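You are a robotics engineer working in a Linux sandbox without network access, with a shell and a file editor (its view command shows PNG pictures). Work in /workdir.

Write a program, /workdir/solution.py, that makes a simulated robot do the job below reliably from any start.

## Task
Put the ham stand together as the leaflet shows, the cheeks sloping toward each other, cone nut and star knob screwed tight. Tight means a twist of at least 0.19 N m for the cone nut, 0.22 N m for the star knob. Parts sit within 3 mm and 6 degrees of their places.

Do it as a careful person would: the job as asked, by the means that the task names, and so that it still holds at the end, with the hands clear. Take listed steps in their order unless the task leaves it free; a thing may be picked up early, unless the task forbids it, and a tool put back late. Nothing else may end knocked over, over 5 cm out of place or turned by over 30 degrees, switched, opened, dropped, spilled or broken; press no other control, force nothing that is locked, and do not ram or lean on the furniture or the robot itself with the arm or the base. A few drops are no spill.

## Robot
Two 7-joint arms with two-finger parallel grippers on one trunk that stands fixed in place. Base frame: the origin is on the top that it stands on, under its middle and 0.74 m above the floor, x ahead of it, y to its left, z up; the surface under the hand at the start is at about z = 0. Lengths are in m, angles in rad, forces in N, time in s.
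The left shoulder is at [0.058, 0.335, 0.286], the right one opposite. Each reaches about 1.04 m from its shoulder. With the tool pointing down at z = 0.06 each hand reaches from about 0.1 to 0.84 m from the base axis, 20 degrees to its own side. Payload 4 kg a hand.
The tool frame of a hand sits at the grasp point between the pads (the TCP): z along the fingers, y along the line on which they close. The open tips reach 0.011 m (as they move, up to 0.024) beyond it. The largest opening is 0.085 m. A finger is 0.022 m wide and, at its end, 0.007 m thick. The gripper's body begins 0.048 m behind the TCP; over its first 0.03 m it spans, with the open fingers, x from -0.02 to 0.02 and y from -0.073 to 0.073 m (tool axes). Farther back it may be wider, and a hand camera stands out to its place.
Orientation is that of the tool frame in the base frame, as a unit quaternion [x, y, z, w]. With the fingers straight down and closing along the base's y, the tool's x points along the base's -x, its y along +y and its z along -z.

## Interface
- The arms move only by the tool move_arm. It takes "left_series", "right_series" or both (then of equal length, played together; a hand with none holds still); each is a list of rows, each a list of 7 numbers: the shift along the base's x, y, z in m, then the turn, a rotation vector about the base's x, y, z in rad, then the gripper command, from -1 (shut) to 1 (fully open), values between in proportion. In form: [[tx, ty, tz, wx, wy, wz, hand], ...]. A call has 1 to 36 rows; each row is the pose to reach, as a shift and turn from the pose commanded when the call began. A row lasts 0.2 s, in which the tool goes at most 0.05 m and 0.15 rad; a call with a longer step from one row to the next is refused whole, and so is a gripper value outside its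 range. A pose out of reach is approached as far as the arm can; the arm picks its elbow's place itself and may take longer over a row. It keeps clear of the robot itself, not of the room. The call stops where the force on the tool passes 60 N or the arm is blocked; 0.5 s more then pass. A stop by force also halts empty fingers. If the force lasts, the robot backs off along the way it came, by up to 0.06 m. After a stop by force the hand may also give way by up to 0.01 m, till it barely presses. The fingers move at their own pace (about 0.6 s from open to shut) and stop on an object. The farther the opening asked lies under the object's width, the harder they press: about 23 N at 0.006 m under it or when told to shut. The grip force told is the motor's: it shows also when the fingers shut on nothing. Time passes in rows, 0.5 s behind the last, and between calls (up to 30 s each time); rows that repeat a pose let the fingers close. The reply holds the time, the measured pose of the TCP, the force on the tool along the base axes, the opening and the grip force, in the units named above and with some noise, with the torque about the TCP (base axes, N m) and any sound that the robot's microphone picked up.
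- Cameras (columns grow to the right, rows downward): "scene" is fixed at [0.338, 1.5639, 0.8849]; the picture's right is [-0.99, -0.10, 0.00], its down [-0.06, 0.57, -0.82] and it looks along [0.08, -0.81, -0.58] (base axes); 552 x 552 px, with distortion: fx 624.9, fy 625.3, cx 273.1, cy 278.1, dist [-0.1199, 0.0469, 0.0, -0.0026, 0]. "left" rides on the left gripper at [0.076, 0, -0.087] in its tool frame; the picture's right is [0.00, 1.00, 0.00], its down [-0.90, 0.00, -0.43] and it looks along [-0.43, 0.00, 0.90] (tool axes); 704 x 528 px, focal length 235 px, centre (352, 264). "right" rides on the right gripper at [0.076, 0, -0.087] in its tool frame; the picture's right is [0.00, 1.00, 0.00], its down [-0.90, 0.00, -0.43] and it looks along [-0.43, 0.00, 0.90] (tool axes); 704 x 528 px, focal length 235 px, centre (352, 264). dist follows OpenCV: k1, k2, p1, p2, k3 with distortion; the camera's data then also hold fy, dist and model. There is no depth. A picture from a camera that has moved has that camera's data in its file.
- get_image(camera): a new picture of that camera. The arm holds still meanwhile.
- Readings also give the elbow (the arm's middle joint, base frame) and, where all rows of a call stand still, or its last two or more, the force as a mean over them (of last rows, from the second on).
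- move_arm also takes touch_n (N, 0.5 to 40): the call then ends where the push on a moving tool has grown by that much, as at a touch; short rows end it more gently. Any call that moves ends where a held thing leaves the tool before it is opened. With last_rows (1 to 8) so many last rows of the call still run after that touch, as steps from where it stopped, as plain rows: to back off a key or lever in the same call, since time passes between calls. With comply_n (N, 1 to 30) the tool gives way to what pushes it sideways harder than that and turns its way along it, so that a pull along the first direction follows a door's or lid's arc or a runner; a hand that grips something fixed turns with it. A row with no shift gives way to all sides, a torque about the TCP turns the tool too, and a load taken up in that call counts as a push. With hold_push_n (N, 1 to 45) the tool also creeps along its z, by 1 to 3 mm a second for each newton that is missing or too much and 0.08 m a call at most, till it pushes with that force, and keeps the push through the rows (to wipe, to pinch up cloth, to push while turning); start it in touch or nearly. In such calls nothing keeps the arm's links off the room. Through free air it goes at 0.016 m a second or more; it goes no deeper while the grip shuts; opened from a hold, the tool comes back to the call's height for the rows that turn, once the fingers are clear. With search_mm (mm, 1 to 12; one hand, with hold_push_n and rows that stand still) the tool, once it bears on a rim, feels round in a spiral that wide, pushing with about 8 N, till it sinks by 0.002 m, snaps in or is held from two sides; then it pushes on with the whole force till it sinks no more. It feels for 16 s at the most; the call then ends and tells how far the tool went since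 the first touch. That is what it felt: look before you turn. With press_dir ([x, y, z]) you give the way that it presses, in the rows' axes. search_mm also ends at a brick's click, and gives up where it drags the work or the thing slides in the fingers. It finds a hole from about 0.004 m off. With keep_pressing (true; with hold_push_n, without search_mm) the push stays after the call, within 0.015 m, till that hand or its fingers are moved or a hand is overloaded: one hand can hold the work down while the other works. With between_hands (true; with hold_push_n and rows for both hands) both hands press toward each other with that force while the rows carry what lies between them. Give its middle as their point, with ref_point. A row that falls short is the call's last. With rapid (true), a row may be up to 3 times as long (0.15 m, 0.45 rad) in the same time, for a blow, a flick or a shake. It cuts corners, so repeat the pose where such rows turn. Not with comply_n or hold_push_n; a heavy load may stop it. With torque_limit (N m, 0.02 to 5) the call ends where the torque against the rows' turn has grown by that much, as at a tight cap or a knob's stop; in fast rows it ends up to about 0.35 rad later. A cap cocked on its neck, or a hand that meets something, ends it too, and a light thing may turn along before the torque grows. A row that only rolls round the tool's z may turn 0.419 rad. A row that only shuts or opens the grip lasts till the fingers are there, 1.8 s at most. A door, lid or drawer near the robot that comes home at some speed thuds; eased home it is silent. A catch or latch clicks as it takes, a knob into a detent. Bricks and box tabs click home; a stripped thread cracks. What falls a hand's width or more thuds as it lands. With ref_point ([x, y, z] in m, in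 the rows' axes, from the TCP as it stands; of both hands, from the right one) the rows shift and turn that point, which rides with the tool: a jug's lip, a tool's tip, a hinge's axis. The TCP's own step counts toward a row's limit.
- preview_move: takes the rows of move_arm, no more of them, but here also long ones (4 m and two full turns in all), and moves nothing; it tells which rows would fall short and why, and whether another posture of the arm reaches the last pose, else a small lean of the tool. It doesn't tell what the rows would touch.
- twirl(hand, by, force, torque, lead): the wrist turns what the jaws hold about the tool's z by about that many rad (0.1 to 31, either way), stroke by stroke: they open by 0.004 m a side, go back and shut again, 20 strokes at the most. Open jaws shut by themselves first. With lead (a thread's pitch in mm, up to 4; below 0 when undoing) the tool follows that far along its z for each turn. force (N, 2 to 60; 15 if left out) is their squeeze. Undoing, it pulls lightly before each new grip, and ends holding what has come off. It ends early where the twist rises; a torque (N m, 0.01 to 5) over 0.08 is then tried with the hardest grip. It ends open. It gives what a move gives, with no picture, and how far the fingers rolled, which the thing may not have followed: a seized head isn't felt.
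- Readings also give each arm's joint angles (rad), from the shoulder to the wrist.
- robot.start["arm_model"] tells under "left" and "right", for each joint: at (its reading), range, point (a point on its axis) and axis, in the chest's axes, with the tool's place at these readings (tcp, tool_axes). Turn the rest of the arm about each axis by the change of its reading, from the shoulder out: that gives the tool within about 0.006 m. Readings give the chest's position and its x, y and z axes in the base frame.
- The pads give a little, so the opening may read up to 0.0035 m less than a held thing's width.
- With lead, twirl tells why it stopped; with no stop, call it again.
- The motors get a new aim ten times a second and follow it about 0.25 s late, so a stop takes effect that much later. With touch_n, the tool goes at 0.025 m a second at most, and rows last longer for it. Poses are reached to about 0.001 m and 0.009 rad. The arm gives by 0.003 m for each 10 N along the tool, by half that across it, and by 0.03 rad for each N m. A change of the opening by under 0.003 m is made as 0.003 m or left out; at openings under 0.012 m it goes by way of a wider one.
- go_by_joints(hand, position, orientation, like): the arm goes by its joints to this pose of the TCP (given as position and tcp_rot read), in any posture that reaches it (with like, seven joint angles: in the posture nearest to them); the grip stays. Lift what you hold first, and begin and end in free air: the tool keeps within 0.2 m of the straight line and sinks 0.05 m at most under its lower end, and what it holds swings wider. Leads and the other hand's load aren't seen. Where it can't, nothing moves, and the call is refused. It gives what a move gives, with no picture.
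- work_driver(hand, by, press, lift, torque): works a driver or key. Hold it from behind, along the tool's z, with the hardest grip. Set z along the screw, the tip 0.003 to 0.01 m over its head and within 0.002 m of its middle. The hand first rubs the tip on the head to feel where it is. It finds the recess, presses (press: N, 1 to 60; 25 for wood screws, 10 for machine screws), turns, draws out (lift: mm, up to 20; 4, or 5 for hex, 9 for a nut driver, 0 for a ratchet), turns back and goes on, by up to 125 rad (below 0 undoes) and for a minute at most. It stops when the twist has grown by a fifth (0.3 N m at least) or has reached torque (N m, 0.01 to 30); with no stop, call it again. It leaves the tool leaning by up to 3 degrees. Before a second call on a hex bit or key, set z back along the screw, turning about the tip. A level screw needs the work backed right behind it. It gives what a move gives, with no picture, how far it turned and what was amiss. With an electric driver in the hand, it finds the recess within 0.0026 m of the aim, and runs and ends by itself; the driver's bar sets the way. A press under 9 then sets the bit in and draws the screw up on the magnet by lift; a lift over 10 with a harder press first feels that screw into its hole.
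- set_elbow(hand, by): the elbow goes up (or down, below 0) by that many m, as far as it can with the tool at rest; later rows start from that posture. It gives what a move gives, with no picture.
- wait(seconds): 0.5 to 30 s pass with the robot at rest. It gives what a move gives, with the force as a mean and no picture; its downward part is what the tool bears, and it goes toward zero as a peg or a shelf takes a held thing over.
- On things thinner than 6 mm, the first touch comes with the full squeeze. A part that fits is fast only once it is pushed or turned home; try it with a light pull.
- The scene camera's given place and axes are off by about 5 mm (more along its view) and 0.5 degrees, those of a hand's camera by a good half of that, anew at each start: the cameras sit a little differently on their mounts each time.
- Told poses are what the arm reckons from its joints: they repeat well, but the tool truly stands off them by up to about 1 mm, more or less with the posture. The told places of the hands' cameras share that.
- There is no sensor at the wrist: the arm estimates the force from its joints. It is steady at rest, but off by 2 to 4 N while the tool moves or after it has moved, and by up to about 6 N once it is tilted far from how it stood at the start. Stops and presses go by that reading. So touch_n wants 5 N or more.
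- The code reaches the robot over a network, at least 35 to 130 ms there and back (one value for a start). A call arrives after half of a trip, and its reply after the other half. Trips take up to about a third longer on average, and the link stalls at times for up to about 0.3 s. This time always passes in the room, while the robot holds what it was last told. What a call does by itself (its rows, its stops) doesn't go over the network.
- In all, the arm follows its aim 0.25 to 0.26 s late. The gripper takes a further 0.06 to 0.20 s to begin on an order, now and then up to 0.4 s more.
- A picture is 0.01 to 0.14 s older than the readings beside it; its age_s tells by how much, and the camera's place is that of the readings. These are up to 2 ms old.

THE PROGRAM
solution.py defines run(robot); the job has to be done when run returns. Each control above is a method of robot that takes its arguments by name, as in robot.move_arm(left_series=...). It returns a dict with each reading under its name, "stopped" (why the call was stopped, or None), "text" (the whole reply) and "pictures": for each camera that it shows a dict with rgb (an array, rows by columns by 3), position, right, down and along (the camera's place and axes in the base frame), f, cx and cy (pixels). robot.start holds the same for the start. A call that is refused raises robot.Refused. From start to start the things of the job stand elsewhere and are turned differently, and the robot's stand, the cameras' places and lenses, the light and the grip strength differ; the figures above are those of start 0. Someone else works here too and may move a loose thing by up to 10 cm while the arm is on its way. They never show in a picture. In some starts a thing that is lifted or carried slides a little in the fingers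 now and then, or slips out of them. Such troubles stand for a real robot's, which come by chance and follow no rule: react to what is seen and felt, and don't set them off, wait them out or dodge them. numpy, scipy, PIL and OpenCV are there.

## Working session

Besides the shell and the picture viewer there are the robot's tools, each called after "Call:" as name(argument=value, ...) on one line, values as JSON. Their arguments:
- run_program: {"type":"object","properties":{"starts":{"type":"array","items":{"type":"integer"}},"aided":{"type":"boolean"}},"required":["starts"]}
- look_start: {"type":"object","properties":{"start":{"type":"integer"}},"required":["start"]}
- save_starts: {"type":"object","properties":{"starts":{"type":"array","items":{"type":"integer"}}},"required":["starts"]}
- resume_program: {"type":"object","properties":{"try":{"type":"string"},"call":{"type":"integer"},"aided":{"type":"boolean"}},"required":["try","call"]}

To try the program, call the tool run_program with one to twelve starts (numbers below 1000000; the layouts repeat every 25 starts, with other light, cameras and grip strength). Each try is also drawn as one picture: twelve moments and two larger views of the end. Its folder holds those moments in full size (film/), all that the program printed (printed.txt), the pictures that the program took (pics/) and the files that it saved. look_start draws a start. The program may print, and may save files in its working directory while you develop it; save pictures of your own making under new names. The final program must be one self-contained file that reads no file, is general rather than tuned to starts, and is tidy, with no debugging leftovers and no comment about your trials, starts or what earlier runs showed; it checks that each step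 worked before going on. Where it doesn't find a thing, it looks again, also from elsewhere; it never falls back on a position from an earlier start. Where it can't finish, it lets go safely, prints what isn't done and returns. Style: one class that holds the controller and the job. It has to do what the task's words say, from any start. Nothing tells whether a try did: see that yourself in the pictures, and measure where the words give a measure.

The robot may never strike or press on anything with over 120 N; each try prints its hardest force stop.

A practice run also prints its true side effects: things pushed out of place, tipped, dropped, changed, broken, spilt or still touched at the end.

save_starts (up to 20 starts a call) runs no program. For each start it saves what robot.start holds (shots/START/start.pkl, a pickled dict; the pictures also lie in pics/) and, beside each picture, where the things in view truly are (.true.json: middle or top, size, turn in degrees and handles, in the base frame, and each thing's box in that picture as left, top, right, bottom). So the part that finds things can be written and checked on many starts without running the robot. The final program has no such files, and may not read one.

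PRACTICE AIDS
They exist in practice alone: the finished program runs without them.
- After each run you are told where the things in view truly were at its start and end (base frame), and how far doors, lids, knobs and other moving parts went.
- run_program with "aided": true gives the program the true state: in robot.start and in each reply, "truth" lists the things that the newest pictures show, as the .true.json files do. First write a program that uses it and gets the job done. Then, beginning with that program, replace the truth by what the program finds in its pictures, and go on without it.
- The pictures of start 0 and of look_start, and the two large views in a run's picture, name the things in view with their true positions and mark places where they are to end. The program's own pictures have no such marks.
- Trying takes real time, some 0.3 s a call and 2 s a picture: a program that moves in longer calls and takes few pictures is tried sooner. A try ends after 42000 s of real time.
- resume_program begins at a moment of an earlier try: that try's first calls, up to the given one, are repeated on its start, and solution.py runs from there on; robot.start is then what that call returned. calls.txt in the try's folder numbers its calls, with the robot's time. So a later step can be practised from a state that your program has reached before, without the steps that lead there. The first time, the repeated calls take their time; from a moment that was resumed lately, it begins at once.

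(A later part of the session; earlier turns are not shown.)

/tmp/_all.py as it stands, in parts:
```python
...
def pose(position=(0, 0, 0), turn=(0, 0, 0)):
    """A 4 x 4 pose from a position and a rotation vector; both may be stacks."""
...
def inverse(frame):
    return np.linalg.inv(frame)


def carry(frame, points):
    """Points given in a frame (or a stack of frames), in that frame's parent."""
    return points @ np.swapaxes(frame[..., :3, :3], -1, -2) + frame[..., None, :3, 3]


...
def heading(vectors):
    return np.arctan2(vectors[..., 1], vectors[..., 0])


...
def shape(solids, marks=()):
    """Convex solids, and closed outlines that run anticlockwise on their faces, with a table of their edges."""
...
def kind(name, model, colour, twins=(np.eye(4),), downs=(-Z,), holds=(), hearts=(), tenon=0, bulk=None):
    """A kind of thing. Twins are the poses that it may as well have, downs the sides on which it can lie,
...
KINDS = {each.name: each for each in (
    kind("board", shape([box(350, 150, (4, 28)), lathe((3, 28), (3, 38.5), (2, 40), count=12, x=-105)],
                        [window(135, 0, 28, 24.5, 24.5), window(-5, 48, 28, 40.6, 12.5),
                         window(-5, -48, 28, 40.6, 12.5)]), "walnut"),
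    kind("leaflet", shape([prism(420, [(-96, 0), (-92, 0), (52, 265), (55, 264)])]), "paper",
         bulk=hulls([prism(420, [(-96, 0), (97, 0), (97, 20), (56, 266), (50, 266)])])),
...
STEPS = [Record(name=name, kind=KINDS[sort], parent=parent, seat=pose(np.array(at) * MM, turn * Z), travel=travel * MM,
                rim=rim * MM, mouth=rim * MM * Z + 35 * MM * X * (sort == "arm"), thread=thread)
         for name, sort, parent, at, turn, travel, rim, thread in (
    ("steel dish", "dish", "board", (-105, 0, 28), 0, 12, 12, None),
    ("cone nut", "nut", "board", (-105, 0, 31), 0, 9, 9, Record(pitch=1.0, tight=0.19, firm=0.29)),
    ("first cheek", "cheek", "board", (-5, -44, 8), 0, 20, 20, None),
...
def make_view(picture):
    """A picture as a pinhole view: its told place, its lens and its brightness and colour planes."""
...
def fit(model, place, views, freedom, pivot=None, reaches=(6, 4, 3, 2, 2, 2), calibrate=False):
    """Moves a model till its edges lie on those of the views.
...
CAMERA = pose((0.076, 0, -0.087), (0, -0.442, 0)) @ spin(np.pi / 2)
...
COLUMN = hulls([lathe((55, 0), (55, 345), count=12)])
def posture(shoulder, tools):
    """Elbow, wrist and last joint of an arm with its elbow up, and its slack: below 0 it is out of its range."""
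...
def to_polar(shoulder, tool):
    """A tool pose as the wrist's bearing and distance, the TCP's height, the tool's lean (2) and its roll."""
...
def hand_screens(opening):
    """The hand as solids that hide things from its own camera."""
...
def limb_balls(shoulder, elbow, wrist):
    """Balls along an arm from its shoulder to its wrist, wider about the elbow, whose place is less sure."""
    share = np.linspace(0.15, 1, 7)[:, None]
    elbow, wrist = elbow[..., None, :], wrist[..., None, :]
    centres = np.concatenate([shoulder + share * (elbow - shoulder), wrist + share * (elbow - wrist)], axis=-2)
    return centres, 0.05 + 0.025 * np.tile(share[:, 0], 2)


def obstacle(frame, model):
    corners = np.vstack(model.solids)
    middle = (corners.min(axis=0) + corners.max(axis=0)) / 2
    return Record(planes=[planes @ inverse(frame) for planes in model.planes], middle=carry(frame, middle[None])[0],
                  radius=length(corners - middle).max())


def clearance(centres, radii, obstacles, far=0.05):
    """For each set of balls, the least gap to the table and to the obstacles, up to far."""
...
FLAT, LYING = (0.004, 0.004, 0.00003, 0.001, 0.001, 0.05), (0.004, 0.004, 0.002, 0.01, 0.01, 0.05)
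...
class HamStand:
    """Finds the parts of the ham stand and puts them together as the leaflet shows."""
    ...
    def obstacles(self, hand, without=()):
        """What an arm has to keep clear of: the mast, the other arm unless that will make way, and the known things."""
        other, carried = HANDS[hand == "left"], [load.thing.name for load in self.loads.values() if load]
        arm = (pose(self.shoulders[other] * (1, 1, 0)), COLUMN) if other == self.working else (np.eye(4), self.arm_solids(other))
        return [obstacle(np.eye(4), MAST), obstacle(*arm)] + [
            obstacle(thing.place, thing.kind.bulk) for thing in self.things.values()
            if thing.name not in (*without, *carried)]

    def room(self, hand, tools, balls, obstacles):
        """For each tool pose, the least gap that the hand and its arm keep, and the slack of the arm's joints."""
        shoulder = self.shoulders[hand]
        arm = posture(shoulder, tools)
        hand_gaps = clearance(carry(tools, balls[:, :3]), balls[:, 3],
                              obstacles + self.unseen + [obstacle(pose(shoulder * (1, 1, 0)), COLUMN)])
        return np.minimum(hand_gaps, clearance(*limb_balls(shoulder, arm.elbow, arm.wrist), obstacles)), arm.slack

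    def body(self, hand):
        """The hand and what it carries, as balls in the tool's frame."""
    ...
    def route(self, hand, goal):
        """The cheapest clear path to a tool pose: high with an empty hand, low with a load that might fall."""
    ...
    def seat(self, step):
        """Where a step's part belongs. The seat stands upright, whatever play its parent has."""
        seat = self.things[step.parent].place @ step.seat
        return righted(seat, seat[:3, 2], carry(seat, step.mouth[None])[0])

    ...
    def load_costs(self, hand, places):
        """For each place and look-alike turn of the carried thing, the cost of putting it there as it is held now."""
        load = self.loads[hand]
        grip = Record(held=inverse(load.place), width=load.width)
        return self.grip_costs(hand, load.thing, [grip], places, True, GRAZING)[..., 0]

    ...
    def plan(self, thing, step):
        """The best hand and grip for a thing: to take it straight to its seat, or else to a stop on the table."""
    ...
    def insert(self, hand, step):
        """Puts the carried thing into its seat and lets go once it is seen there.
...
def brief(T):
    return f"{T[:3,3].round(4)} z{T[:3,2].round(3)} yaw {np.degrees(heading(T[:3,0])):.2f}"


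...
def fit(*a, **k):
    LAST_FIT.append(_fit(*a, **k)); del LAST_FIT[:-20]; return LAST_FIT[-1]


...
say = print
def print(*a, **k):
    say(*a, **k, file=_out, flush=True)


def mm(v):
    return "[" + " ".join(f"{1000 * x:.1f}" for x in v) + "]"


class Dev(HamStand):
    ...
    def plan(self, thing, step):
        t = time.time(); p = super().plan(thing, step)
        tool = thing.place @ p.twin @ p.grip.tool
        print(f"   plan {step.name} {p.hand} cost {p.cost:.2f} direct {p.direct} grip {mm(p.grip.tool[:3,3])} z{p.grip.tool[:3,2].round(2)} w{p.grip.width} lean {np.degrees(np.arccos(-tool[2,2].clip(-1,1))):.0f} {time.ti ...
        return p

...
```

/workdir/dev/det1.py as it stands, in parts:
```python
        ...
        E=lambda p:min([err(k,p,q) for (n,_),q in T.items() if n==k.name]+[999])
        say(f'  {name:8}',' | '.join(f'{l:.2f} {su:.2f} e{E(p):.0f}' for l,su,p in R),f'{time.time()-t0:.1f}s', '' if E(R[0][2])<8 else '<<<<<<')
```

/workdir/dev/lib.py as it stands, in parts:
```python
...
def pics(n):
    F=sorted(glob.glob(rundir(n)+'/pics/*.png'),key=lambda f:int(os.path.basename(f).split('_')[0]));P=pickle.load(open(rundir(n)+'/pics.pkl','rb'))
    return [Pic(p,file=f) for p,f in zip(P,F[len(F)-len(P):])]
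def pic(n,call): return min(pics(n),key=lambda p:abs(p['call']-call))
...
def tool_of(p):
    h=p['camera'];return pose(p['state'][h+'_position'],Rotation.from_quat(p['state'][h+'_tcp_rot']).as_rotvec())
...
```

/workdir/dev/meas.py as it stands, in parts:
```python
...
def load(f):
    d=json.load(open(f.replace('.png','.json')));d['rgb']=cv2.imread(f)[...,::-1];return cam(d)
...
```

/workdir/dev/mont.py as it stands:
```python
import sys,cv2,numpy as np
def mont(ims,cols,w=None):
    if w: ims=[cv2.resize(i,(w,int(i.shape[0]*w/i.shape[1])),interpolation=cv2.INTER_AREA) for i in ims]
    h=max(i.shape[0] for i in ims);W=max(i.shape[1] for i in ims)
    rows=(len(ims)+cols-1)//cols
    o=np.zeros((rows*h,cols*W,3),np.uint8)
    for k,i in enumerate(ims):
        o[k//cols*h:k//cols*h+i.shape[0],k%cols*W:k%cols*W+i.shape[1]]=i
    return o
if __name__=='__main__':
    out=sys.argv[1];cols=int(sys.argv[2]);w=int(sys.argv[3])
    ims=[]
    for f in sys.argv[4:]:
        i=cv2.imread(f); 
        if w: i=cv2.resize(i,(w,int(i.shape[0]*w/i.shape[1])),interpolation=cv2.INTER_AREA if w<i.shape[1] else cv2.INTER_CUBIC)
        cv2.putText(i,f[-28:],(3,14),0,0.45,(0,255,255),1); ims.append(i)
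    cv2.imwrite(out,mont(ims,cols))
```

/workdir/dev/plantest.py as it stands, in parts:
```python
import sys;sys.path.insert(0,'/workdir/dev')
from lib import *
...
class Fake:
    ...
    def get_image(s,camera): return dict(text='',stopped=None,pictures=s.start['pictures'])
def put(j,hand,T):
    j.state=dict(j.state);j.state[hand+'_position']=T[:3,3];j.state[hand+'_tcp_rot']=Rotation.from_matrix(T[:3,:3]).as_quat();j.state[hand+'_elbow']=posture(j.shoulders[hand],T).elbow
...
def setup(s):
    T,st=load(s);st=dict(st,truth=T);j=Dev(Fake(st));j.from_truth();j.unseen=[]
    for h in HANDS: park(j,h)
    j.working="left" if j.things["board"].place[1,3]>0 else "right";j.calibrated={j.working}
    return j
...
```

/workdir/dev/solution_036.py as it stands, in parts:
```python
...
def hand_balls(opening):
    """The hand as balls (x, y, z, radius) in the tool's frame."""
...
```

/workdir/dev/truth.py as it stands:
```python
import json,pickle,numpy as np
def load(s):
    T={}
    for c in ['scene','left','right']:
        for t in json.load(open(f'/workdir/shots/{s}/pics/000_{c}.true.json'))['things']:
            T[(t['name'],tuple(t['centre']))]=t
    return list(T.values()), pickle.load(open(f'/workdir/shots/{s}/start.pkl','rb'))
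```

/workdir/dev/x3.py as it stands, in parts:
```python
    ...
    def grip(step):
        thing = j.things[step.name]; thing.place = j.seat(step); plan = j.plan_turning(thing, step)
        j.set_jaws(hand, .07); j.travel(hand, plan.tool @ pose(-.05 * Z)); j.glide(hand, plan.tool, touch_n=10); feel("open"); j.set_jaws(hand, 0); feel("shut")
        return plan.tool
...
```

View /workdir/runs/036_start240/film.png

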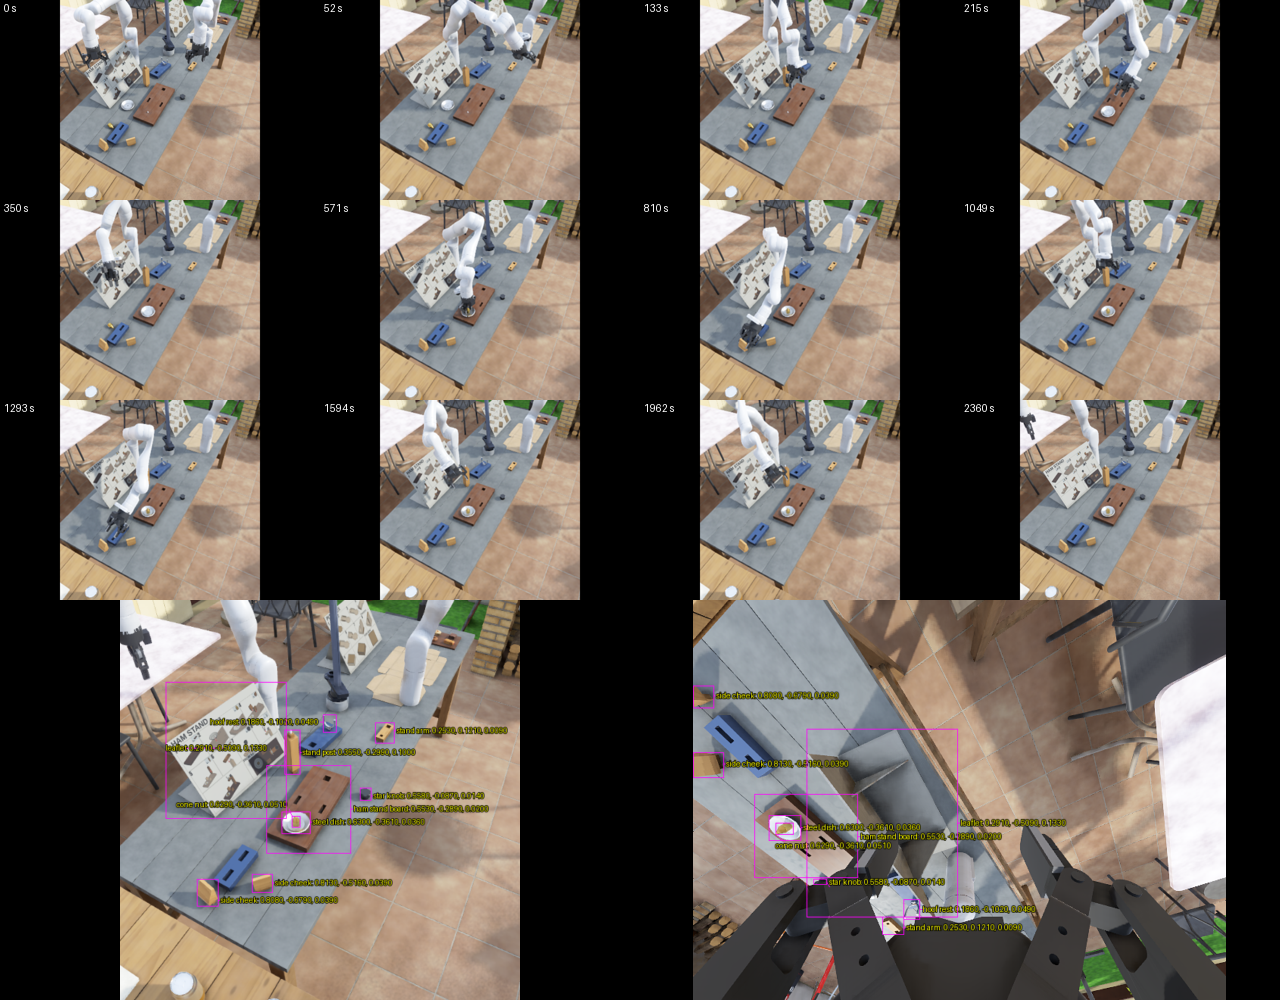

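```bash
cd /workdir && grep -nE "=====|TROUBLE|FAILED|plan |set_down|stopped|reach" runs/028_start190/log.txt | cut -c1-250 | head -60; ls runs/028_start190/*.pkl | tr '\n' ' '
```

```text
25:===== steel dish call 39 t 75.5
31:   plan steel dish right cost 2.10 direct True grip [54.9 0.0 28.4] z[-0.62  0.   -0.79] w0.0035 lean 38 0.0s
45:===== cone nut call 114 t 233.4
53:   plan cone nut right cost 7.60 direct False grip [16.6 0.0 20.0] z[-1.  0.  0.] w0.04 lean 15 6.3s
56:!! TROUBLE 137 RuntimeError: the way to the cone nut is blocked
68:   plan cone nut right cost 7.64 direct False grip [16.6 0.0 20.0] z[-1.  0.  0.] w0.04 lean 15 6.6s
71:   set_down 174
77:   plan cone nut right cost 2.26 direct True grip [12.6 0.0 25.6] z[-0.71  0.   -0.71] w0.0265 lean 45 0.1s
99:  [261] twirl {'hand': 'right', 'by': 8, 'lead': 1.0, 'force': 20, 'torque': 0.29} [629.7 -360.2 60.0] F [-0.5, -0.3, -1.4] T [0.05, -0.08, 0.1] w 0.0403 0.0 fingers rolled: 5.69 | strokes: 4 | stopped: the twist at the wrist rose to the torque as
100:  [263] twirl {'hand': 'right', 'by': 8, 'lead': 1.0, 'force': 60, 'torque': 0.29} [630.0 -358.9 60.8] F [1.0, 0.6, 0.0] T [-0.21, 0.08, -0.04] w 0.0403 0.1 fingers rolled: 0.017 | strokes: 2 | stopped: the twist at the wrist rose to the torque a
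107:===== first cheek call 281 t 734.9
112:   plan first cheek right cost 14.22 direct False grip [9.5 -12.9 72.2] z[-0.61 -0.31 -0.73] w0.017 lean 43 1.8s
116:   set_down 305
123:   plan first cheek right cost 4.31 direct True grip [16.6 0.0 44.6] z[-0.71  0.   -0.71] w0.032 lean 45 1.8s
137:===== second cheek call 366 t 900.3
159:   plan second cheek left cost inf direct False grip [-0.4 -12.4 35.9] z[0.02 0.83 0.55] w0.076 lean 0 1.2s
160:   plan second cheek left cost inf direct False grip [-0.4 -12.4 35.9] z[0.02 0.83 0.55] w0.076 lean 0 1.2s
161:   plan second cheek left cost inf direct False grip [-0.4 -12.4 35.9] z[0.02 0.83 0.55] w0.076 lean 0 1.2s
162:   plan second cheek left cost inf direct False grip [-0.4 -12.4 35.9] z[0.02 0.83 0.55] w0.076 lean 0 1.2s
164:!! TROUBLE 389 RuntimeError: no hand can get at the second cheek
180:   plan second cheek right cost 17.44 direct False grip [-1.3 -19.0 68.5] z[ 0.08  0.84 -0.54] w0.054 lean 57 2.7s
183:   set_down 428
184:  [428] travel FAILED right [ 0.5311 -0.4998  0.0981] z[-0.076 -0.838 -0.54 ] yaw -95.13 [-0.122, 1.079, 0.108, 1.199, 1.382, 0.649, -2.004] slack 0.80
186:!! TROUBLE 428 RuntimeError: the way to a free spot is blocked
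188:   set_down 430
198:   plan second cheek right cost 0.00 direct True grip [0.0 -4.0 50.7] z[ 0.  0. -1.] w0.052000000000000005 lean 0 0.0s
215:===== post call 514 t 1174.6
220:   plan post right cost 0.28 direct True grip [-2.9 0.0 158.7] z[ 0.26  0.   -0.97] w0.036000000000000004 lean 15 0.0s
237:===== arm call 558 t 1254.5
242:   plan arm right cost 0.41 direct True grip [15.0 0.0 28.0] z[ 0.  0. -1.] w0.036000000000000004 lean 0 0.0s
256:===== star knob call 607 t 1343.5
261:   plan star knob right cost 0.00 direct True grip [0.0 0.0 29.8] z[ 0.  0. -1.] w0.038 lean 0 0.1s
279:  [668] twirl {'hand': 'right', 'by': 8, 'lead': 1.25, 'force': 20, 'torque': 0.5} [450.6 -198.7 226.4] F [0.9, -0.1, -0.4] T [-0.08, 0.1, 0.0] w 0.0612 0.0 fingers rolled: 5.62 | strokes: 5 | stopped: the twist at the wrist rose to the torque as
280:  [670] twirl {'hand': 'right', 'by': 8, 'lead': 1.25, 'force': 60, 'torque': 0.5} [454.7 -195.3 224.7] F [-0.4, -0.8, 0.3] T [0.11, -0.16, 0.05] w 0.0608 0.2 fingers rolled: 0.035 | strokes: 2 | stopped: the twist at the wrist rose to the torque
287:===== hoof rest call 686 t 1690.0
295:   plan hoof rest right cost 2.81 direct True grip [0.1 0.0 66.5] z[-0.26  0.   -0.97] w0.062 lean 15 0.0s
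runs/028_start190/fits.pkl runs/028_start190/pics.pkl runs/028_start190/s114.pkl runs/028_start190/s152.pkl runs/028_start190/s182.pkl runs/028_start190/s233.pkl runs/028_start190/s265.pkl runs/028_start190/s281.pkl runs/028_start190/s315.pkl runs/028_start190/s349.pkl runs/028_start190/s366.pkl runs/028_start190/s39.pkl runs/028_start190/s406.pkl runs/028_start190/s451.pkl runs/028_start190/s497.pkl runs/028_start190/s514.pkl runs/028_start190/s544.pkl runs/028_start190/s558.pkl runs/028_start190/s594.pkl runs/028_start190/s607.pkl runs/028_start190/s644.pkl runs/028_start190/s672.pkl runs/028_start190/s686.pkl runs/028_start190/s719.pkl runs/028_start190/s95.pkl 
```

```bash
cd /workdir/dev && cat > /tmp/t2.py <<'E'
import sys; sys.path.insert(0,'/workdir/dev')
from plantest import *
j=setup(15)
for st in STEPS[:2]: j.things[st.name].place=j.seat(st); j.built[st.name]=j.things[st.name]
step=[s for s in STEPS[2:4] if j.things[s.name].place[1,3]<-.6][0];t=j.things[step.name];home=t.place
rng=np.random.default_rng(0)
for trial in range(4):
    t.place=pose((0.003*trial,0,0))@home; j.loads['right']=None
    p=HamStand.plan(j,t,step);T=t.place@p.twin@p.grip.tool;j.tried_grips.append(T)
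    T=pose(.045*Z)@T;put(j,'right',T);j.state['right_gripper_width']=p.grip.width
    j.loads['right']=load=Record(thing=t,width=p.grip.width,place=inverse(p.grip.held),grip=p.grip);t.place=T@load.place
    sh=j.shoulders['right'];say('cost',round(p.cost,1),brief(T),'slack',posture(sh,T).slack.round(2),'polar',to_polar(sh,T).round(2))
    stops,rest,_=j.stops(t,step);rest=rest.clip(None,70)-rest.min(initial=70)
    costs=j.load_costs('right',stops)+rest[:,None];costs=costs.ravel()
    for k in np.argsort(costs)[:6]:
        goal=pose(.03*Z)@stops[k]@inverse(load.place);t0=time.time()
        r=j.route('right',goal)
        g,s=j.room('right',np.array([T,goal]),j.body('right'),j.obstacles('right'))
        say('  ',round(costs[k],2),to_polar(sh,goal).round(2),g.round(3),s.round(2),None if r is None else len(r),f'{time.time()-t0:.1f}s')
E
timeout 500 python3 /tmp/t2.py
```

```text
cost 18.1 [ 0.7864 -0.6574  0.1167] z[ 0.421 -0.729 -0.54 ] yaw 120.00 slack 1.28 polar [-0.17  0.6   0.12 -0.77 -0.64  2.26]
   6.64 [0.41 0.62 0.05 0.8  0.69 2.2 ] [0.001 0.016] [1.28 1.01] None 1.4s
   6.73 [ 1.26  0.54  0.1  -0.68  0.73  0.75] [0.001 0.03 ] [1.28 1.84] None 1.9s
   6.73 [ 1.44  0.43  0.1  -0.89  0.46  1.09] [0.001 0.03 ] [1.28 2.65] None 2.4s
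   6.73 [ 1.33  0.5   0.1  -0.93  0.37  1.2 ] [0.001 0.03 ] [1.28 2.58] None 2.3s
   6.73 [ 0.39  0.57  0.1   0.84  0.54 -1.  ] [0.001 0.017] [1.28 2.07] None 1.9s
   6.73 [ 0.29  0.43  0.1   0.99  0.15 -1.42] [0.001 0.014] [1.28 1.96] None 2.1s
cost 18.1 [ 0.7894 -0.6574  0.1167] z[ 0.421 -0.729 -0.54 ] yaw -60.00 slack 1.31 polar [-0.17  0.61  0.12 -0.77 -0.64 -0.88]
   0.07 [0.26 0.6  0.1  0.77 0.64 2.27] [0.001 0.015] [1.31 0.9 ] None 1.7s
   0.08 [0.39 0.57 0.1  0.84 0.54 2.14] [0.001 0.017] [1.31 0.88] None 1.6s
   0.18 [ 0.12  0.61  0.1  -0.74  0.67 -2.3 ] [0.001 0.011] [1.31 0.86] None 1.1s
   0.32 [ 1.33  0.5   0.1  -0.93  0.37 -1.94] [0.001 0.03 ] [1.31 0.7 ] None 1.8s
   0.47 [ 0.26  0.48  0.1  -0.94  0.34 -1.92] [0.001 0.014] [1.31 0.63] None 1.2s
   0.48 [0.13 0.47 0.1  0.95 0.3  1.88] [0.001 0.011] [1.31 0.63] None 1.7s
cost 18.5 [ 0.7926 -0.6572  0.1166] z[ 0.421 -0.729 -0.54 ] yaw 146.38 slack 1.34 polar [-0.17  0.61  0.12 -0.77 -0.64  2.52]
   6.5 [ 1.25  0.54  0.1  -0.68  0.73  1.01] [0.001 0.03 ] [1.34 1.84] None 1.8s
   6.5 [ 1.44  0.43  0.1  -0.89  0.46  1.35] [0.001 0.03 ] [1.34 2.66] None 2.2s
   6.5 [ 1.33  0.5   0.1  -0.93  0.37  1.46] [0.001 0.03 ] [1.34 2.58] None 2.0s
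   6.5 [ 0.39  0.57  0.1   0.84  0.54 -0.74] [0.001 0.017] [1.34 2.07] None 1.6s
   6.5 [ 0.29  0.43  0.1   0.99  0.15 -1.16] [0.001 0.014] [1.34 1.95] None 1.8s
   6.51 [ 1.38  0.35  0.1  -0.99 -0.1   1.94] [0.001 0.023] [1.34 1.07] None 1.9s
cost 18.5 [ 0.7956 -0.6572  0.1166] z[ 0.421 -0.729 -0.54 ] yaw -33.62 slack 1.36 polar [-0.17  0.61  0.12 -0.77 -0.64 -0.62]
   0.0 [ 0.26  0.48  0.1  -0.94  0.34 -1.66] [0.001 0.014] [1.36 1.29] None 1.4s
   0.0 [ 1.25  0.54  0.1  -0.68  0.73 -2.13] [0.001 0.03 ] [1.36 1.13] None 1.7s
   0.0 [ 1.33  0.5   0.1  -0.93  0.37 -1.68] [0.001 0.03 ] [1.36 1.36] None 1.9s
   0.1 [ 1.44  0.43  0.1  -0.89  0.46 -1.79] [0.001 0.03 ] [1.36 0.9 ] None 1.9s
   0.1 [ 0.29  0.57  0.1  -0.62  0.79 -2.21] [0.001 0.015] [1.36 1.1 ] None 1.2s
   0.18 [ 0.12  0.61  0.1  -0.74  0.67 -2.04] [0.001 0.011] [1.36 1.41] None 1.1s
```

```bash
cd /workdir/dev && cat > /tmp/t3.py <<'E'
import sys; sys.path.insert(0,'/workdir/dev')
from plantest import *
j=setup(15)
for st in STEPS[:2]: j.things[st.name].place=j.seat(st); j.built[st.name]=j.things[st.name]
step=[s for s in STEPS[2:4] if j.things[s.name].place[1,3]<-.6][0];t=j.things[step.name];home=t.place
p=HamStand.plan(j,t,step);T0=t.place@p.twin@p.grip.tool;sh=j.shoulders['right']
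j.state['right_gripper_width']=p.grip.width
j.loads['right']=load=Record(thing=t,width=p.grip.width,place=inverse(p.grip.held),grip=p.grip)
def who(T):
    arm=posture(sh,T);b=j.body('right');C,R=limb_balls(sh,arm.elbow,arm.wrist);out=[]
    for n,o in j.things.items():
        if o is t: continue
        ob=[obstacle(pose(Z)@o.place,o.kind.bulk)]
        g=clearance(carry(pose(Z)@T,b[:,:3])[:,None],b[:,3:],ob);l=clearance((C+Z)[:,None],R[:,None],ob)
        if g.min()<.03: out.append(f"{n} hand#{g.argmin()} {g.min()*1000:.1f}")
        if l.min()<.03: out.append(f"{n} limb#{l.argmin()} {l.min()*1000:.1f}")
    g=clearance(carry(T,b[:,:3])[:,None],b[:,3:],[obstacle(pose(sh*(1,1,0)),COLUMN)]+j.unseen);out.append(f'table #{g.argmin()}/{len(b)} {g.min()*1000:.1f}')
    return out,arm.slack.round(2),arm.elbow.round(2),arm.wrist.round(2)
for h in (0,.02,.045,.06,.08,.12,.16): say(h,*who(pose(h*Z)@T0))
say(brief(t.place),brief(j.things['holder'].place))
E
timeout 500 python3 /tmp/t3.py
```

```text
0 ['second cheek hand#36 18.7', 'leaflet limb#0 0.6', 'holder hand#6 1.2', 'table #83/141 0.5'] 1.08 [ 0.44 -0.39  0.46] [ 0.66 -0.43  0.24]
0.02 ['leaflet limb#0 1.0', 'holder hand#6 21.2', 'table #83/141 20.5'] 1.17 [ 0.43 -0.39  0.47] [ 0.66 -0.43  0.26]
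0.045 ['leaflet limb#0 1.5', 'table #83/141 45.5'] 1.28 [ 0.42 -0.39  0.49] [ 0.66 -0.43  0.28]
0.06 ['leaflet limb#0 1.7', 'table #0/141 50.0'] 1.36 [ 0.42 -0.39  0.5 ] [ 0.66 -0.43  0.3 ]
0.08 ['leaflet limb#0 1.9', 'table #0/141 50.0'] 1.46 [ 0.41 -0.39  0.51] [ 0.66 -0.43  0.32]
0.12 ['leaflet limb#0 2.9', 'table #0/141 50.0'] 1.67 [ 0.4  -0.39  0.53] [ 0.66 -0.43  0.36]
0.16 ['leaflet limb#0 5.5', 'table #0/141 50.0'] 1.89 [ 0.38 -0.39  0.55] [ 0.66 -0.43  0.4 ]
[ 0.799 -0.678  0.   ] z[0. 0. 1.] yaw -145.00 [ 0.721 -0.58   0.   ] z[0. 0. 1.] yaw 135.00
```

```bash
cd /workdir/dev && cat > /tmp/t4.py <<'E'
import sys; sys.path.insert(0,'/workdir/dev')
from lib import *
sh=np.array([.058,-.335,.286])
last=None
for p in pics((28,190)):
    if p['camera']!='right' or 'leaflet' not in p['things']: continue
    L=[t for t in p['truth'] or [] if t['name']=='leaflet'];T=tool_of(p);arm=posture(sh,T);ob=[obstacle(pose(Z)@p['things']['leaflet'],KINDS['leaflet'].bulk)]
    g=[]
    for e in (arm.elbow,np.array(p['state']['right_elbow'])):
        C,R=limb_balls(sh,e,arm.wrist);l=clearance((C+Z)[:,None],R[:,None],ob);g.append(f'#{l.argmin()} {l.min()*1000:.0f}')
    tr=(L[0]['centre'],L[0]['yaw']) if L else last
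    if tr!=last or min(float(x.split()[1]) for x in g)<14: say(p['call'],g,mm(arm.elbow-p['state']['right_elbow']),mm(T[:3,3]),tr if tr!=last else '')
    last=tr
say(brief(p['things']['leaflet']))
E
python3 /tmp/t4.py; sed -n 45,76p ../runs/028_start190/log.txt | cut -c1-220 | grep -v "track\|regain"; python3 - <<'E'
import pickle,numpy as np
s=pickle.load(open('/workdir/shots/15/start.pkl','rb'));m=s['arm_model']['right'];print(np.round(m['point'],3).tolist())
E
```

```text
43 ['#0 25', '#0 25'] [1.5 41.3 2.4] [508.7 -290.2 175.2] ([0.288, -0.51, 0.133], 132.0)
85 ['#0 13', '#0 13'] [-9.5 30.6 0.3] [501.9 -418.8 72.1] 
88 ['#0 14', '#0 13'] [-16.6 27.4 1.0] [619.0 -312.8 95.1] 
134 ['#0 9', '#0 9'] [11.7 38.0 4.3] [644.1 -590.6 106.9] 
168 ['#0 9', '#0 9'] [9.3 27.7 1.7] [644.3 -590.4 107.1] 
174 ['#0 6', '#0 5'] [8.5 23.7 2.0] [654.1 -608.7 73.9] 
218 ['#0 13', '#0 15'] [17.8 -41.8 2.0] [622.7 -288.6 106.7] 
220 ['#0 12', '#0 15'] [16.9 -55.8 4.2] [622.2 -349.3 85.0] 
250 ['#0 11', '#0 11'] [-0.7 7.6 -0.5] [630.7 -359.5 115.4] 
299 ['#0 8', '#0 8'] [-1.6 -1.7 -2.4] [798.9 -456.6 129.9] 
305 ['#0 5', '#0 5'] [-0.8 1.2 -2.9] [826.2 -503.0 117.0] 
422 ['#0 2', '#0 5'] [-2.4 -26.0 -0.0] [756.8 -602.4 111.0] 
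428 ['#0 -1', '#0 0'] [-3.8 -15.4 -0.3] [789.8 -660.5 113.2] 
430 ['#0 -1', '#0 0'] [-1.6 -9.1 -0.9] [789.4 -660.7 153.6] 
434 ['#0 10', '#0 12'] [2.5 -21.6 -1.1] [531.3 -500.2 98.2] 
626 ['#0 13', '#0 15'] [18.1 -44.0 2.0] [558.4 -85.7 109.9] 
632 ['#0 13', '#0 15'] [17.9 -42.2 2.3] [559.0 -86.8 74.9] 
[ 0.2867 -0.5095  0.    ] z[-0.  0.  1.] yaw 132.18
===== cone nut call 114 t 233.4
   locate cone nut 114
    seek cone nut v2 r0.12 merit 0.67 err [0.9 0.9 -1.3] tilt 90/90 dyaw 0 #35 1.2s
    seek cone nut v2 r0.12 tumbled merit 0.64 err [1.1 1.0 -1.6] tilt 88/90 dyaw 0 #37 0.5s
   inspect cone nut False False [26.7 -251.5 -36.1] 90.0deg
   plan cone nut right cost 7.60 direct False grip [16.6 0.0 20.0] z[-1.  0.  0.] w0.04 lean 15 6.3s
cone nut: the way to the cone nut is blocked; trying again
!! TROUBLE 137 RuntimeError: the way to the cone nut is blocked
   review 139
   locate board 144
   locate cone nut 152
    seek cone nut v2 r0.12 merit 0.60 err [1.4 1.3 -1.2] tilt 90/90 dyaw 0 #43 0.5s
    seek cone nut v2 r0.12 tumbled merit 0.66 err [1.8 1.1 -1.5] tilt 87/90 dyaw 0 #45 0.5s
   inspect cone nut False False [27.4 -251.3 -36.2] 90.0deg
   plan cone nut right cost 7.64 direct False grip [16.6 0.0 20.0] z[-1.  0.  0.] w0.04 lean 15 6.6s
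    inhand cone nut merit 1.01 moved [-0.4 -0.6 0.6] 0.9deg err [0.8 -0.0 -0.7] tilt 89/90 dyaw 0 #48 1.0s
   set_down 174
    inhand cone nut merit 0.93 moved [1.1 -0.1 0.2] 0.6deg err [0.6 0.5 -0.7] tilt 90/91 dyaw 0 #49 0.3s
   locate cone nut 182
   inspect cone nut False False [-219.2 350.7 -36.1] 90.0deg
[[0.06, -0.33, -0.128], [0.058, -0.335, 0.0], [0.126, -0.364, 0.197], [0.199, -0.382, 0.394], [0.354, -0.514, 0.344], [0.43, -0.583, 0.32], [0.43, -0.582, 0.152]]
```

```bash
cd /workdir && rm -f v/a.png && python3 - <<'E'
import cv2,glob,sys,numpy as np
sys.path.insert(0,'dev');from mont import mont
F=sorted(glob.glob('runs/036_start240/film/*.png'));ims=[]
for f in F:
    i=cv2.imread(f);h,w=i.shape[:2];c=i[int(.05*h):int(.62*h),int(.12*w):int(.55*w)];c=cv2.resize(c,None,fx=1.6,fy=1.6,interpolation=cv2.INTER_CUBIC)
    cv2.putText(c,f.split('/')[-1],(3,14),0,.5,(0,255,255),1);ims.append(c)
print(i.shape);cv2.imwrite('v/a.png',mont(ims,4))
E
```

```text
(400, 640, 3)
```

View /workdir/v/a.png

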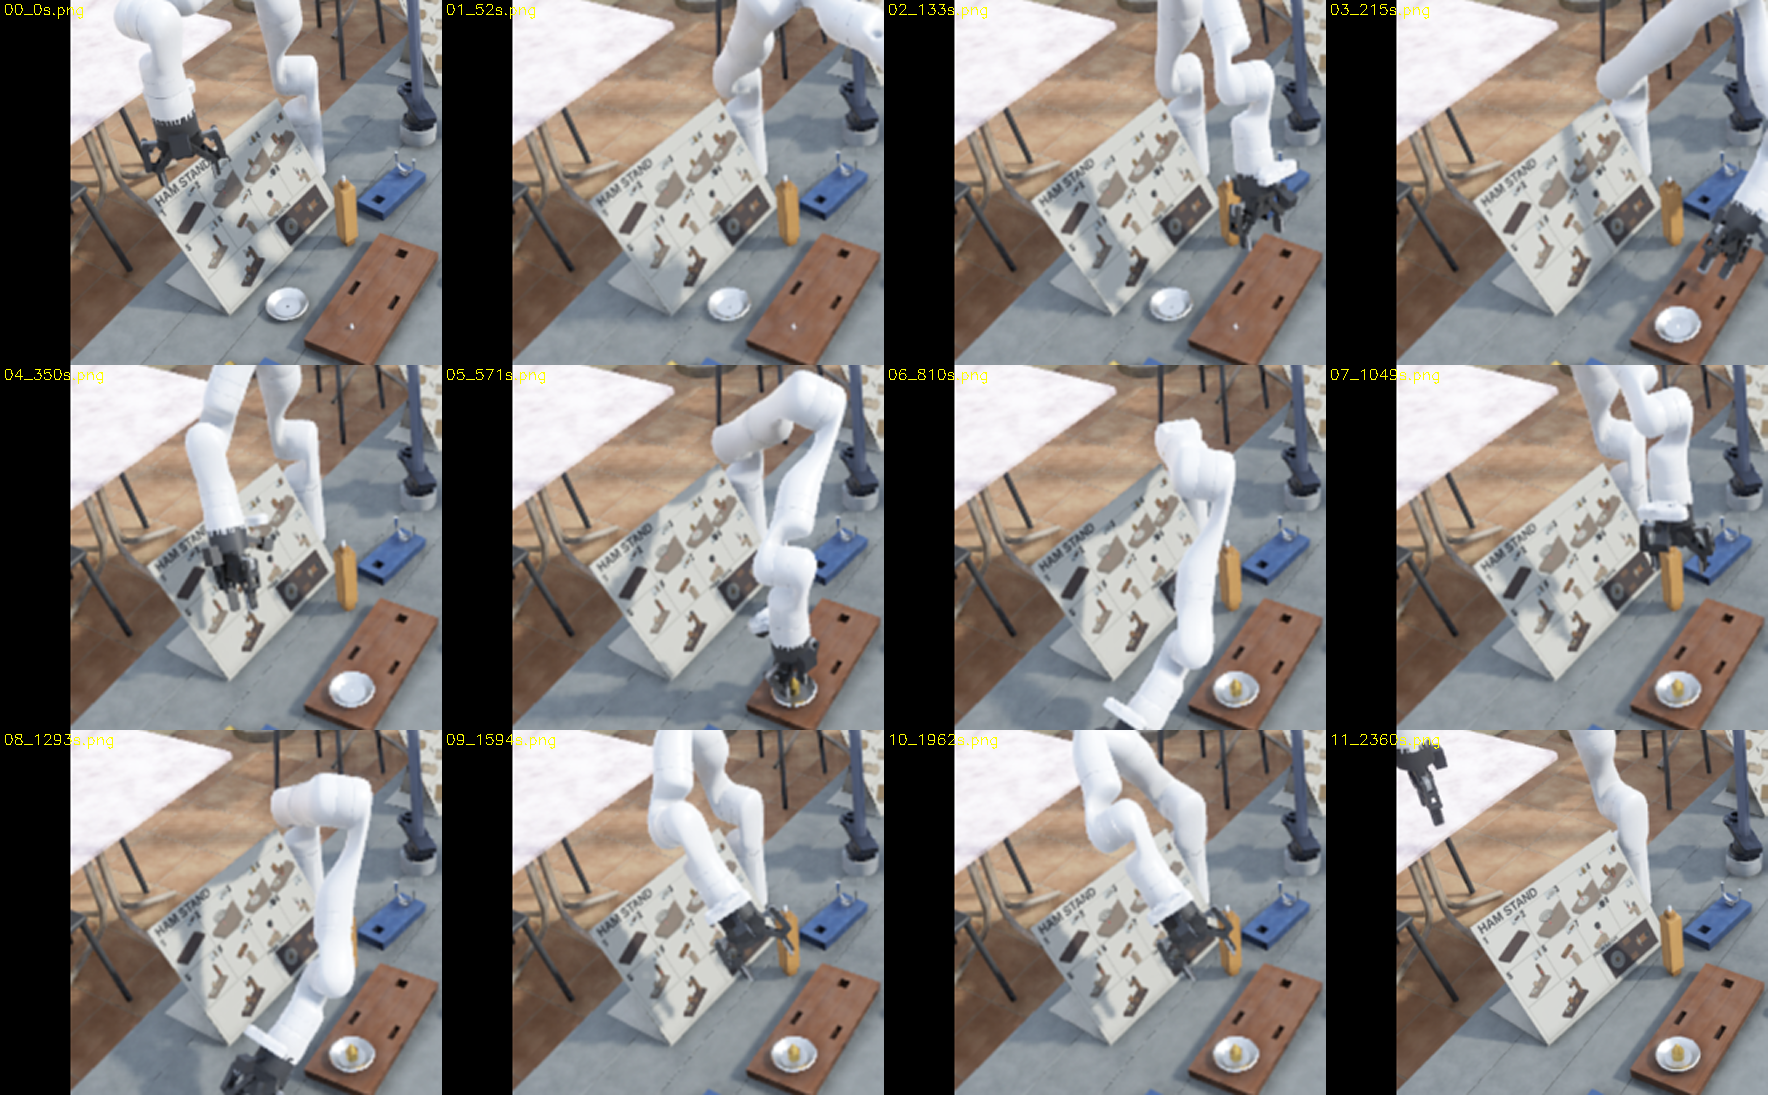

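```bash
cd /workdir/dev && cat > /tmp/t5.py <<'E'
import sys,json,re; sys.path.insert(0,'/workdir/dev')
from lib import *
d='/workdir/runs/036_start240'
F=sorted(glob.glob(d+'/pics/*_right.png'),key=lambda f:int(os.path.basename(f).split('_')[0]))[1:]
calls=[l.split() for l in open(d+'/calls.txt')];G=[c for c in calls if c[3]=='get_image'];say(len(F),len(G),[ (c[0],c[3]) for c in calls if c[3] in('go_by_joints',)], calls[-14:])
for f,c in list(zip(F,G))[-110:]:
    p=json.load(open(f[:-3]+'json'));p['rgb']=cv2.imread(f)[...,::-1];v=make_view(p);v.mount=np.eye(4);T=v.told@inverse(CAMERA);v.screens=[(T,hand_screens(.085),.001)]
    r=[]
    for place in (pose((.2867,-.5095,0),np.radians(132)*Z),pose((.290,-.509,0),np.radians(128)*Z)):
        q,s=fit(KINDS['leaflet'].model,place,[v],LYING);r.append((round(float(s),2),round(float(np.degrees(heading(q[:3,0]))),1)))
    if max(r)[0]>.5: say(c[0],c[1],max(r),end=' | ')
E
timeout 500 python3 /tmp/t5.py
```

```text
254 254 [] [['1164', '2339.4', 's', 'move_arm'], ['1165', '2340.3', 's', 'move_arm'], ['1166', '2340.3', 's', 'get_image'], ['1167', '2342.7', 's', 'move_arm'], ['1168', '2344.6', 's', 'set_elbow'], ['1169', '2346.7', 's', 'move_arm'], ['1170', '2348.7', 's', 'set_elbow'], ['1171', '2349.6', 's', 'move_arm'], ['1172', '2349.6', 's', 'get_image'], ['1173', '2351.9', 's', 'move_arm'], ['1174', '2352.9', 's', 'move_arm'], ['1175', '2356.0', 's', 'move_arm'], ['1176', '2358.2', 's', 'move_arm'], ['1177', '2359.8', 's', 'move_arm']]
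701 1492.2 (0.91, 132.4) | 707 1500.7 (0.98, 132.1) | 709 1502.8 (0.97, 132.1) | 710 1502.8 (0.97, 132.1) | 717 1512.8 (0.97, 132.0) | 723 1524.7 (0.95, 131.7) | 725 1526.4 (0.95, 131.7) | 726 1526.5 (0.95, 131.7) | 750 1580.2 (0.9, 132.5) | 754 1583.7 (0.91, 132.5) | 760 1592.5 (0.97, 132.1) | 762 1594.5 (0.97, 132.0) | 763 1594.6 (0.97, 132.0) | 769 1604.7 (0.97, 132.0) | 775 1617.2 (0.95, 131.7) | 777 1618.9 (0.95, 131.7) | 778 1619.0 (0.95, 131.7) | 801 1673.5 (0.89, 132.5) | 805 1677.2 (0.91, 132.4) | 811 1687.1 (0.97, 132.0) | 813 1689.3 (0.98, 132.1) | 814 1689.4 (0.98, 132.0) | 823 1706.7 (0.97, 132.2) | 825 1708.5 (0.97, 132.2) | 826 1708.6 (0.97, 132.2) | 848 1760.1 (0.9, 132.5) | 852 1763.6 (0.91, 132.5) | 858 1773.2 (0.97, 132.1) | 860 1775.4 (0.97, 132.1) | 861 1775.5 (0.97, 132.1) | 867 1785.4 (0.97, 132.2) | 874 1797.7 (0.97, 132.0) | 876 1799.5 (0.97, 132.0) | 877 1799.6 (0.97, 132.0) | 900 1856.7 (0.88, 131.8) | 904 1860.3 (0.92, 131.7) | 910 1869.7 (0.97, 131.4) | 912 1871.9 (0.97, 131.4) | 913 1872.0 (0.98, 131.4) | 918 1880.2 (0.96, 131.2) | 951 1952.7 (0.87, 129.9) | 955 1956.4 (0.91, 130.0) | 961 1965.0 (0.97, 129.7) | 963 1967.1 (0.97, 129.7) | 964 1967.2 (0.97, 129.8) | 970 1976.8 (0.96, 129.6) | 1002 2045.4 (0.87, 129.1) | 1006 2048.9 (0.91, 129.2) | 1012 2058.5 (0.97, 128.9) | 1014 2060.5 (0.97, 128.7) | 1015 2060.7 (0.97, 128.7) | 1020 2069.1 (0.97, 128.9) | 1054 2142.1 (0.89, 127.8) | 1058 2145.6 (0.9, 127.8) | 1064 2154.6 (0.97, 127.6) | 1066 2156.7 (0.97, 127.7) | 1067 2156.8 (0.98, 127.6) | 1075 2167.3 (0.97, 127.5) | 1081 2179.2 (0.95, 127.6) | 1083 2183.2 (0.95, 127.6) | 1084 2183.3 (0.95, 127.6) | 1107 2238.9 (0.91, 128.0) | 1111 2242.5 (0.9, 128.0) | 1117 2251.4 (0.97, 127.7) | 1119 2253.5 (0.97, 127.7) | 1120 2253.6 (0.97, 127.7) | 1127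 2263.5 (0.96, 127.4) | 1134 2277.8 (0.96, 127.5) | 1136 2281.8 (0.96, 127.5) | 1137 2281.9 (0.96, 127.5) | 1162 2336.8 (0.89, 127.9) | 1166 2340.3 (0.9, 128.0) | 1172 2349.6 (0.97, 127.7) | 
```

```bash
cd /workdir && cat > solution.py <<'E'
def run(robot):
    s = robot.start
    print({k: s[k] for k in s if k.startswith("right_")}); print(s.get("stopped"))
    for cam in ("scene", "right"):
        r = robot.get_image(camera=cam)
    print([t for t in r.get("truth", []) if t["name"] in ("cone nut", "cheek holder")])
E
sed -n 130,140p runs/028_start190/calls.txt | tr '\n' ';'
```

```text
130 275.0 s move_arm;131 278.7 s move_arm;132 280.0 s set_elbow;133 281.0 s move_arm;134 281.1 s get_image;135 282.5 s move_arm;136 283.9 s move_arm;137 287.1 s move_arm;138 288.4 s move_arm;139 291.5 s move_arm;140 292.9 s move_arm;
```

Call:
resume_program(try="028_start190", call=137, aided=true)

```text
start 190: the program ran to its end; ended at 288 s after 2 calls; force stops 0; side effects: ham holder is still touched; picture: runs/037_start190/film.png
truly, at the start (base frame, m): ham stand board middle [0.553, -0.29, 0.02], turned 137.0 degrees; stand post middle [0.355, -0.299, 0.1], turned 112.0 degrees; stand arm middle [0.253, 0.121, 0.009], turned 132.0 degrees; hoof rest middle [0.186, -0.102, 0.049], turned 127.0 degrees; side cheek middle [0.799, -0.678, 0.039], turned 35.0 degrees; side cheek middle [0.813, -0.516, 0.039], turned -87.0 degrees; steel dish middle [0.511, -0.476, 0.008], turned -127.0 degrees; cone nut middle [0.656, -0.613, 0.014], turned 30.0 degrees; star knob middle [0.558, -0.087, 0.014], turned 149.0 degrees; leaflet middle [0.288, -0.51, 0.133], turned 132.0 degrees; parts block middle [0.22, -0.145, 0.013], turned 127.0 degrees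; cheek holder middle [0.721, -0.58, 0.013], turned 135.0 degrees
truly, at the end (base frame, m): ham stand board middle [0.553, -0.29, 0.02], turned 137.0 degrees; stand post middle [0.355, -0.299, 0.1], turned 112.0 degrees; stand arm middle [0.253, 0.121, 0.009], turned 132.0 degrees; hoof rest middle [0.186, -0.102, 0.049], turned 127.0 degrees; side cheek middle [0.799, -0.678, 0.039], turned 35.0 degrees; side cheek middle [0.813, -0.516, 0.039], turned -87.0 degrees; steel dish middle [0.63, -0.361, 0.036], turned -104.0 degrees; cone nut middle [0.656, -0.613, 0.014], turned 30.0 degrees; star knob middle [0.558, -0.087, 0.014], turned 149.0 degrees; cheek holder middle [0.723, -0.581, 0.013], turned 135.0 degrees; leaflet middle [0.288, -0.51, 0.133], turned 132.0 degrees
{'right_position': [0.656, -0.6068, 0.0414], 'right_tcp_rot': [0.495, 0.858, -0.061, 0.121], 'right_wrist_force': [-1.5, -0.5, 0.0], 'right_wrist_torque': [-0.07, -0.12, 0.16], 'right_gripper_width': 0.0526, 'right_grasp_force': 0.6, 'right_joint angles': [-0.452, 0.955, -0.175, 1.285, 0.454, 0.737, 2.147], 'right_elbow': [0.3658, -0.4841, 0.53]}
stopped in row 6 (right hand): the force on the tool changed by as much as was asked; the commanded pose now lies on the row's line, as far along as the tool got
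[{'name': 'cone nut', 'centre': [0.656, -0.613, 0.014], 'size': [0.027, 0.027, 0.04], 'yaw': 30.0, 'tilt': 90, 'foot_top_z': [0.0, 0.027]}, {'name': 'cheek holder', 'centre': [0.723, -0.581, 0.013], 'size': [0.15, 0.06, 0.026], 'yaw': 135.0, 'tilt': 0, 'foot_top_z': [0.0, 0.026]}]
```

```bash
cd /workdir && cp dev/solution_036.py solution.py; cd dev; cat > /tmp/t6.py <<'E'
import sys; sys.path.insert(0,'/workdir/dev')
from lib import *
T=pose([0.656,-0.6068,0.0414],Rotation.from_quat([0.495,0.858,-0.061,0.121]).as_rotvec());b=hand_balls(.0526)
W=pic((28,190),134)['things']
for nm,P in (('believed',W['holder']),('true',pose((.721,-.58,0),np.radians(135)*Z))):
  say(nm,brief(P))
  for d in (-.005,0,.005,.01,.015):
    g=clearance(carry(pose(Z)@T@pose(d*Z),b[:,:3])[:,None],b[:,3:],[obstacle(pose(Z)@P,KINDS['holder'].bulk)]);say('  ',d,round(g.min()*1000,1),b[g.argmin()])
E
python3 /tmp/t6.py; rm -f ../v/a.png; python3 mont.py ../v/a.png 1 0 $(ls ../runs/037_start190/pics/*right.png | tail -1)
```

```text
believed [ 0.7217 -0.5791  0.    ] z[0. 0. 1.] yaw 135.08
   -0.005 1.6 [0.007  0.0303 0.0166 0.004 ]
   0 1.7 [0.007  0.0303 0.0086 0.004 ]
   0.005 1.7 [0.007  0.0303 0.0086 0.004 ]
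   0.01 1.5 [0.007  0.0303 0.0006 0.004 ]
   0.015 1.8 [0.007  0.0303 0.0006 0.004 ]
true [ 0.721 -0.58   0.   ] z[0. 0. 1.] yaw 135.00
   -0.005 0.5 [0.007  0.0303 0.0166 0.004 ]
   0 0.8 [0.007  0.0303 0.0166 0.004 ]
   0.005 0.6 [0.007  0.0303 0.0086 0.004 ]
   0.01 0.4 [0.007  0.0303 0.0006 0.004 ]
   0.015 0.7 [0.007  0.0303 0.0006 0.004 ]
```

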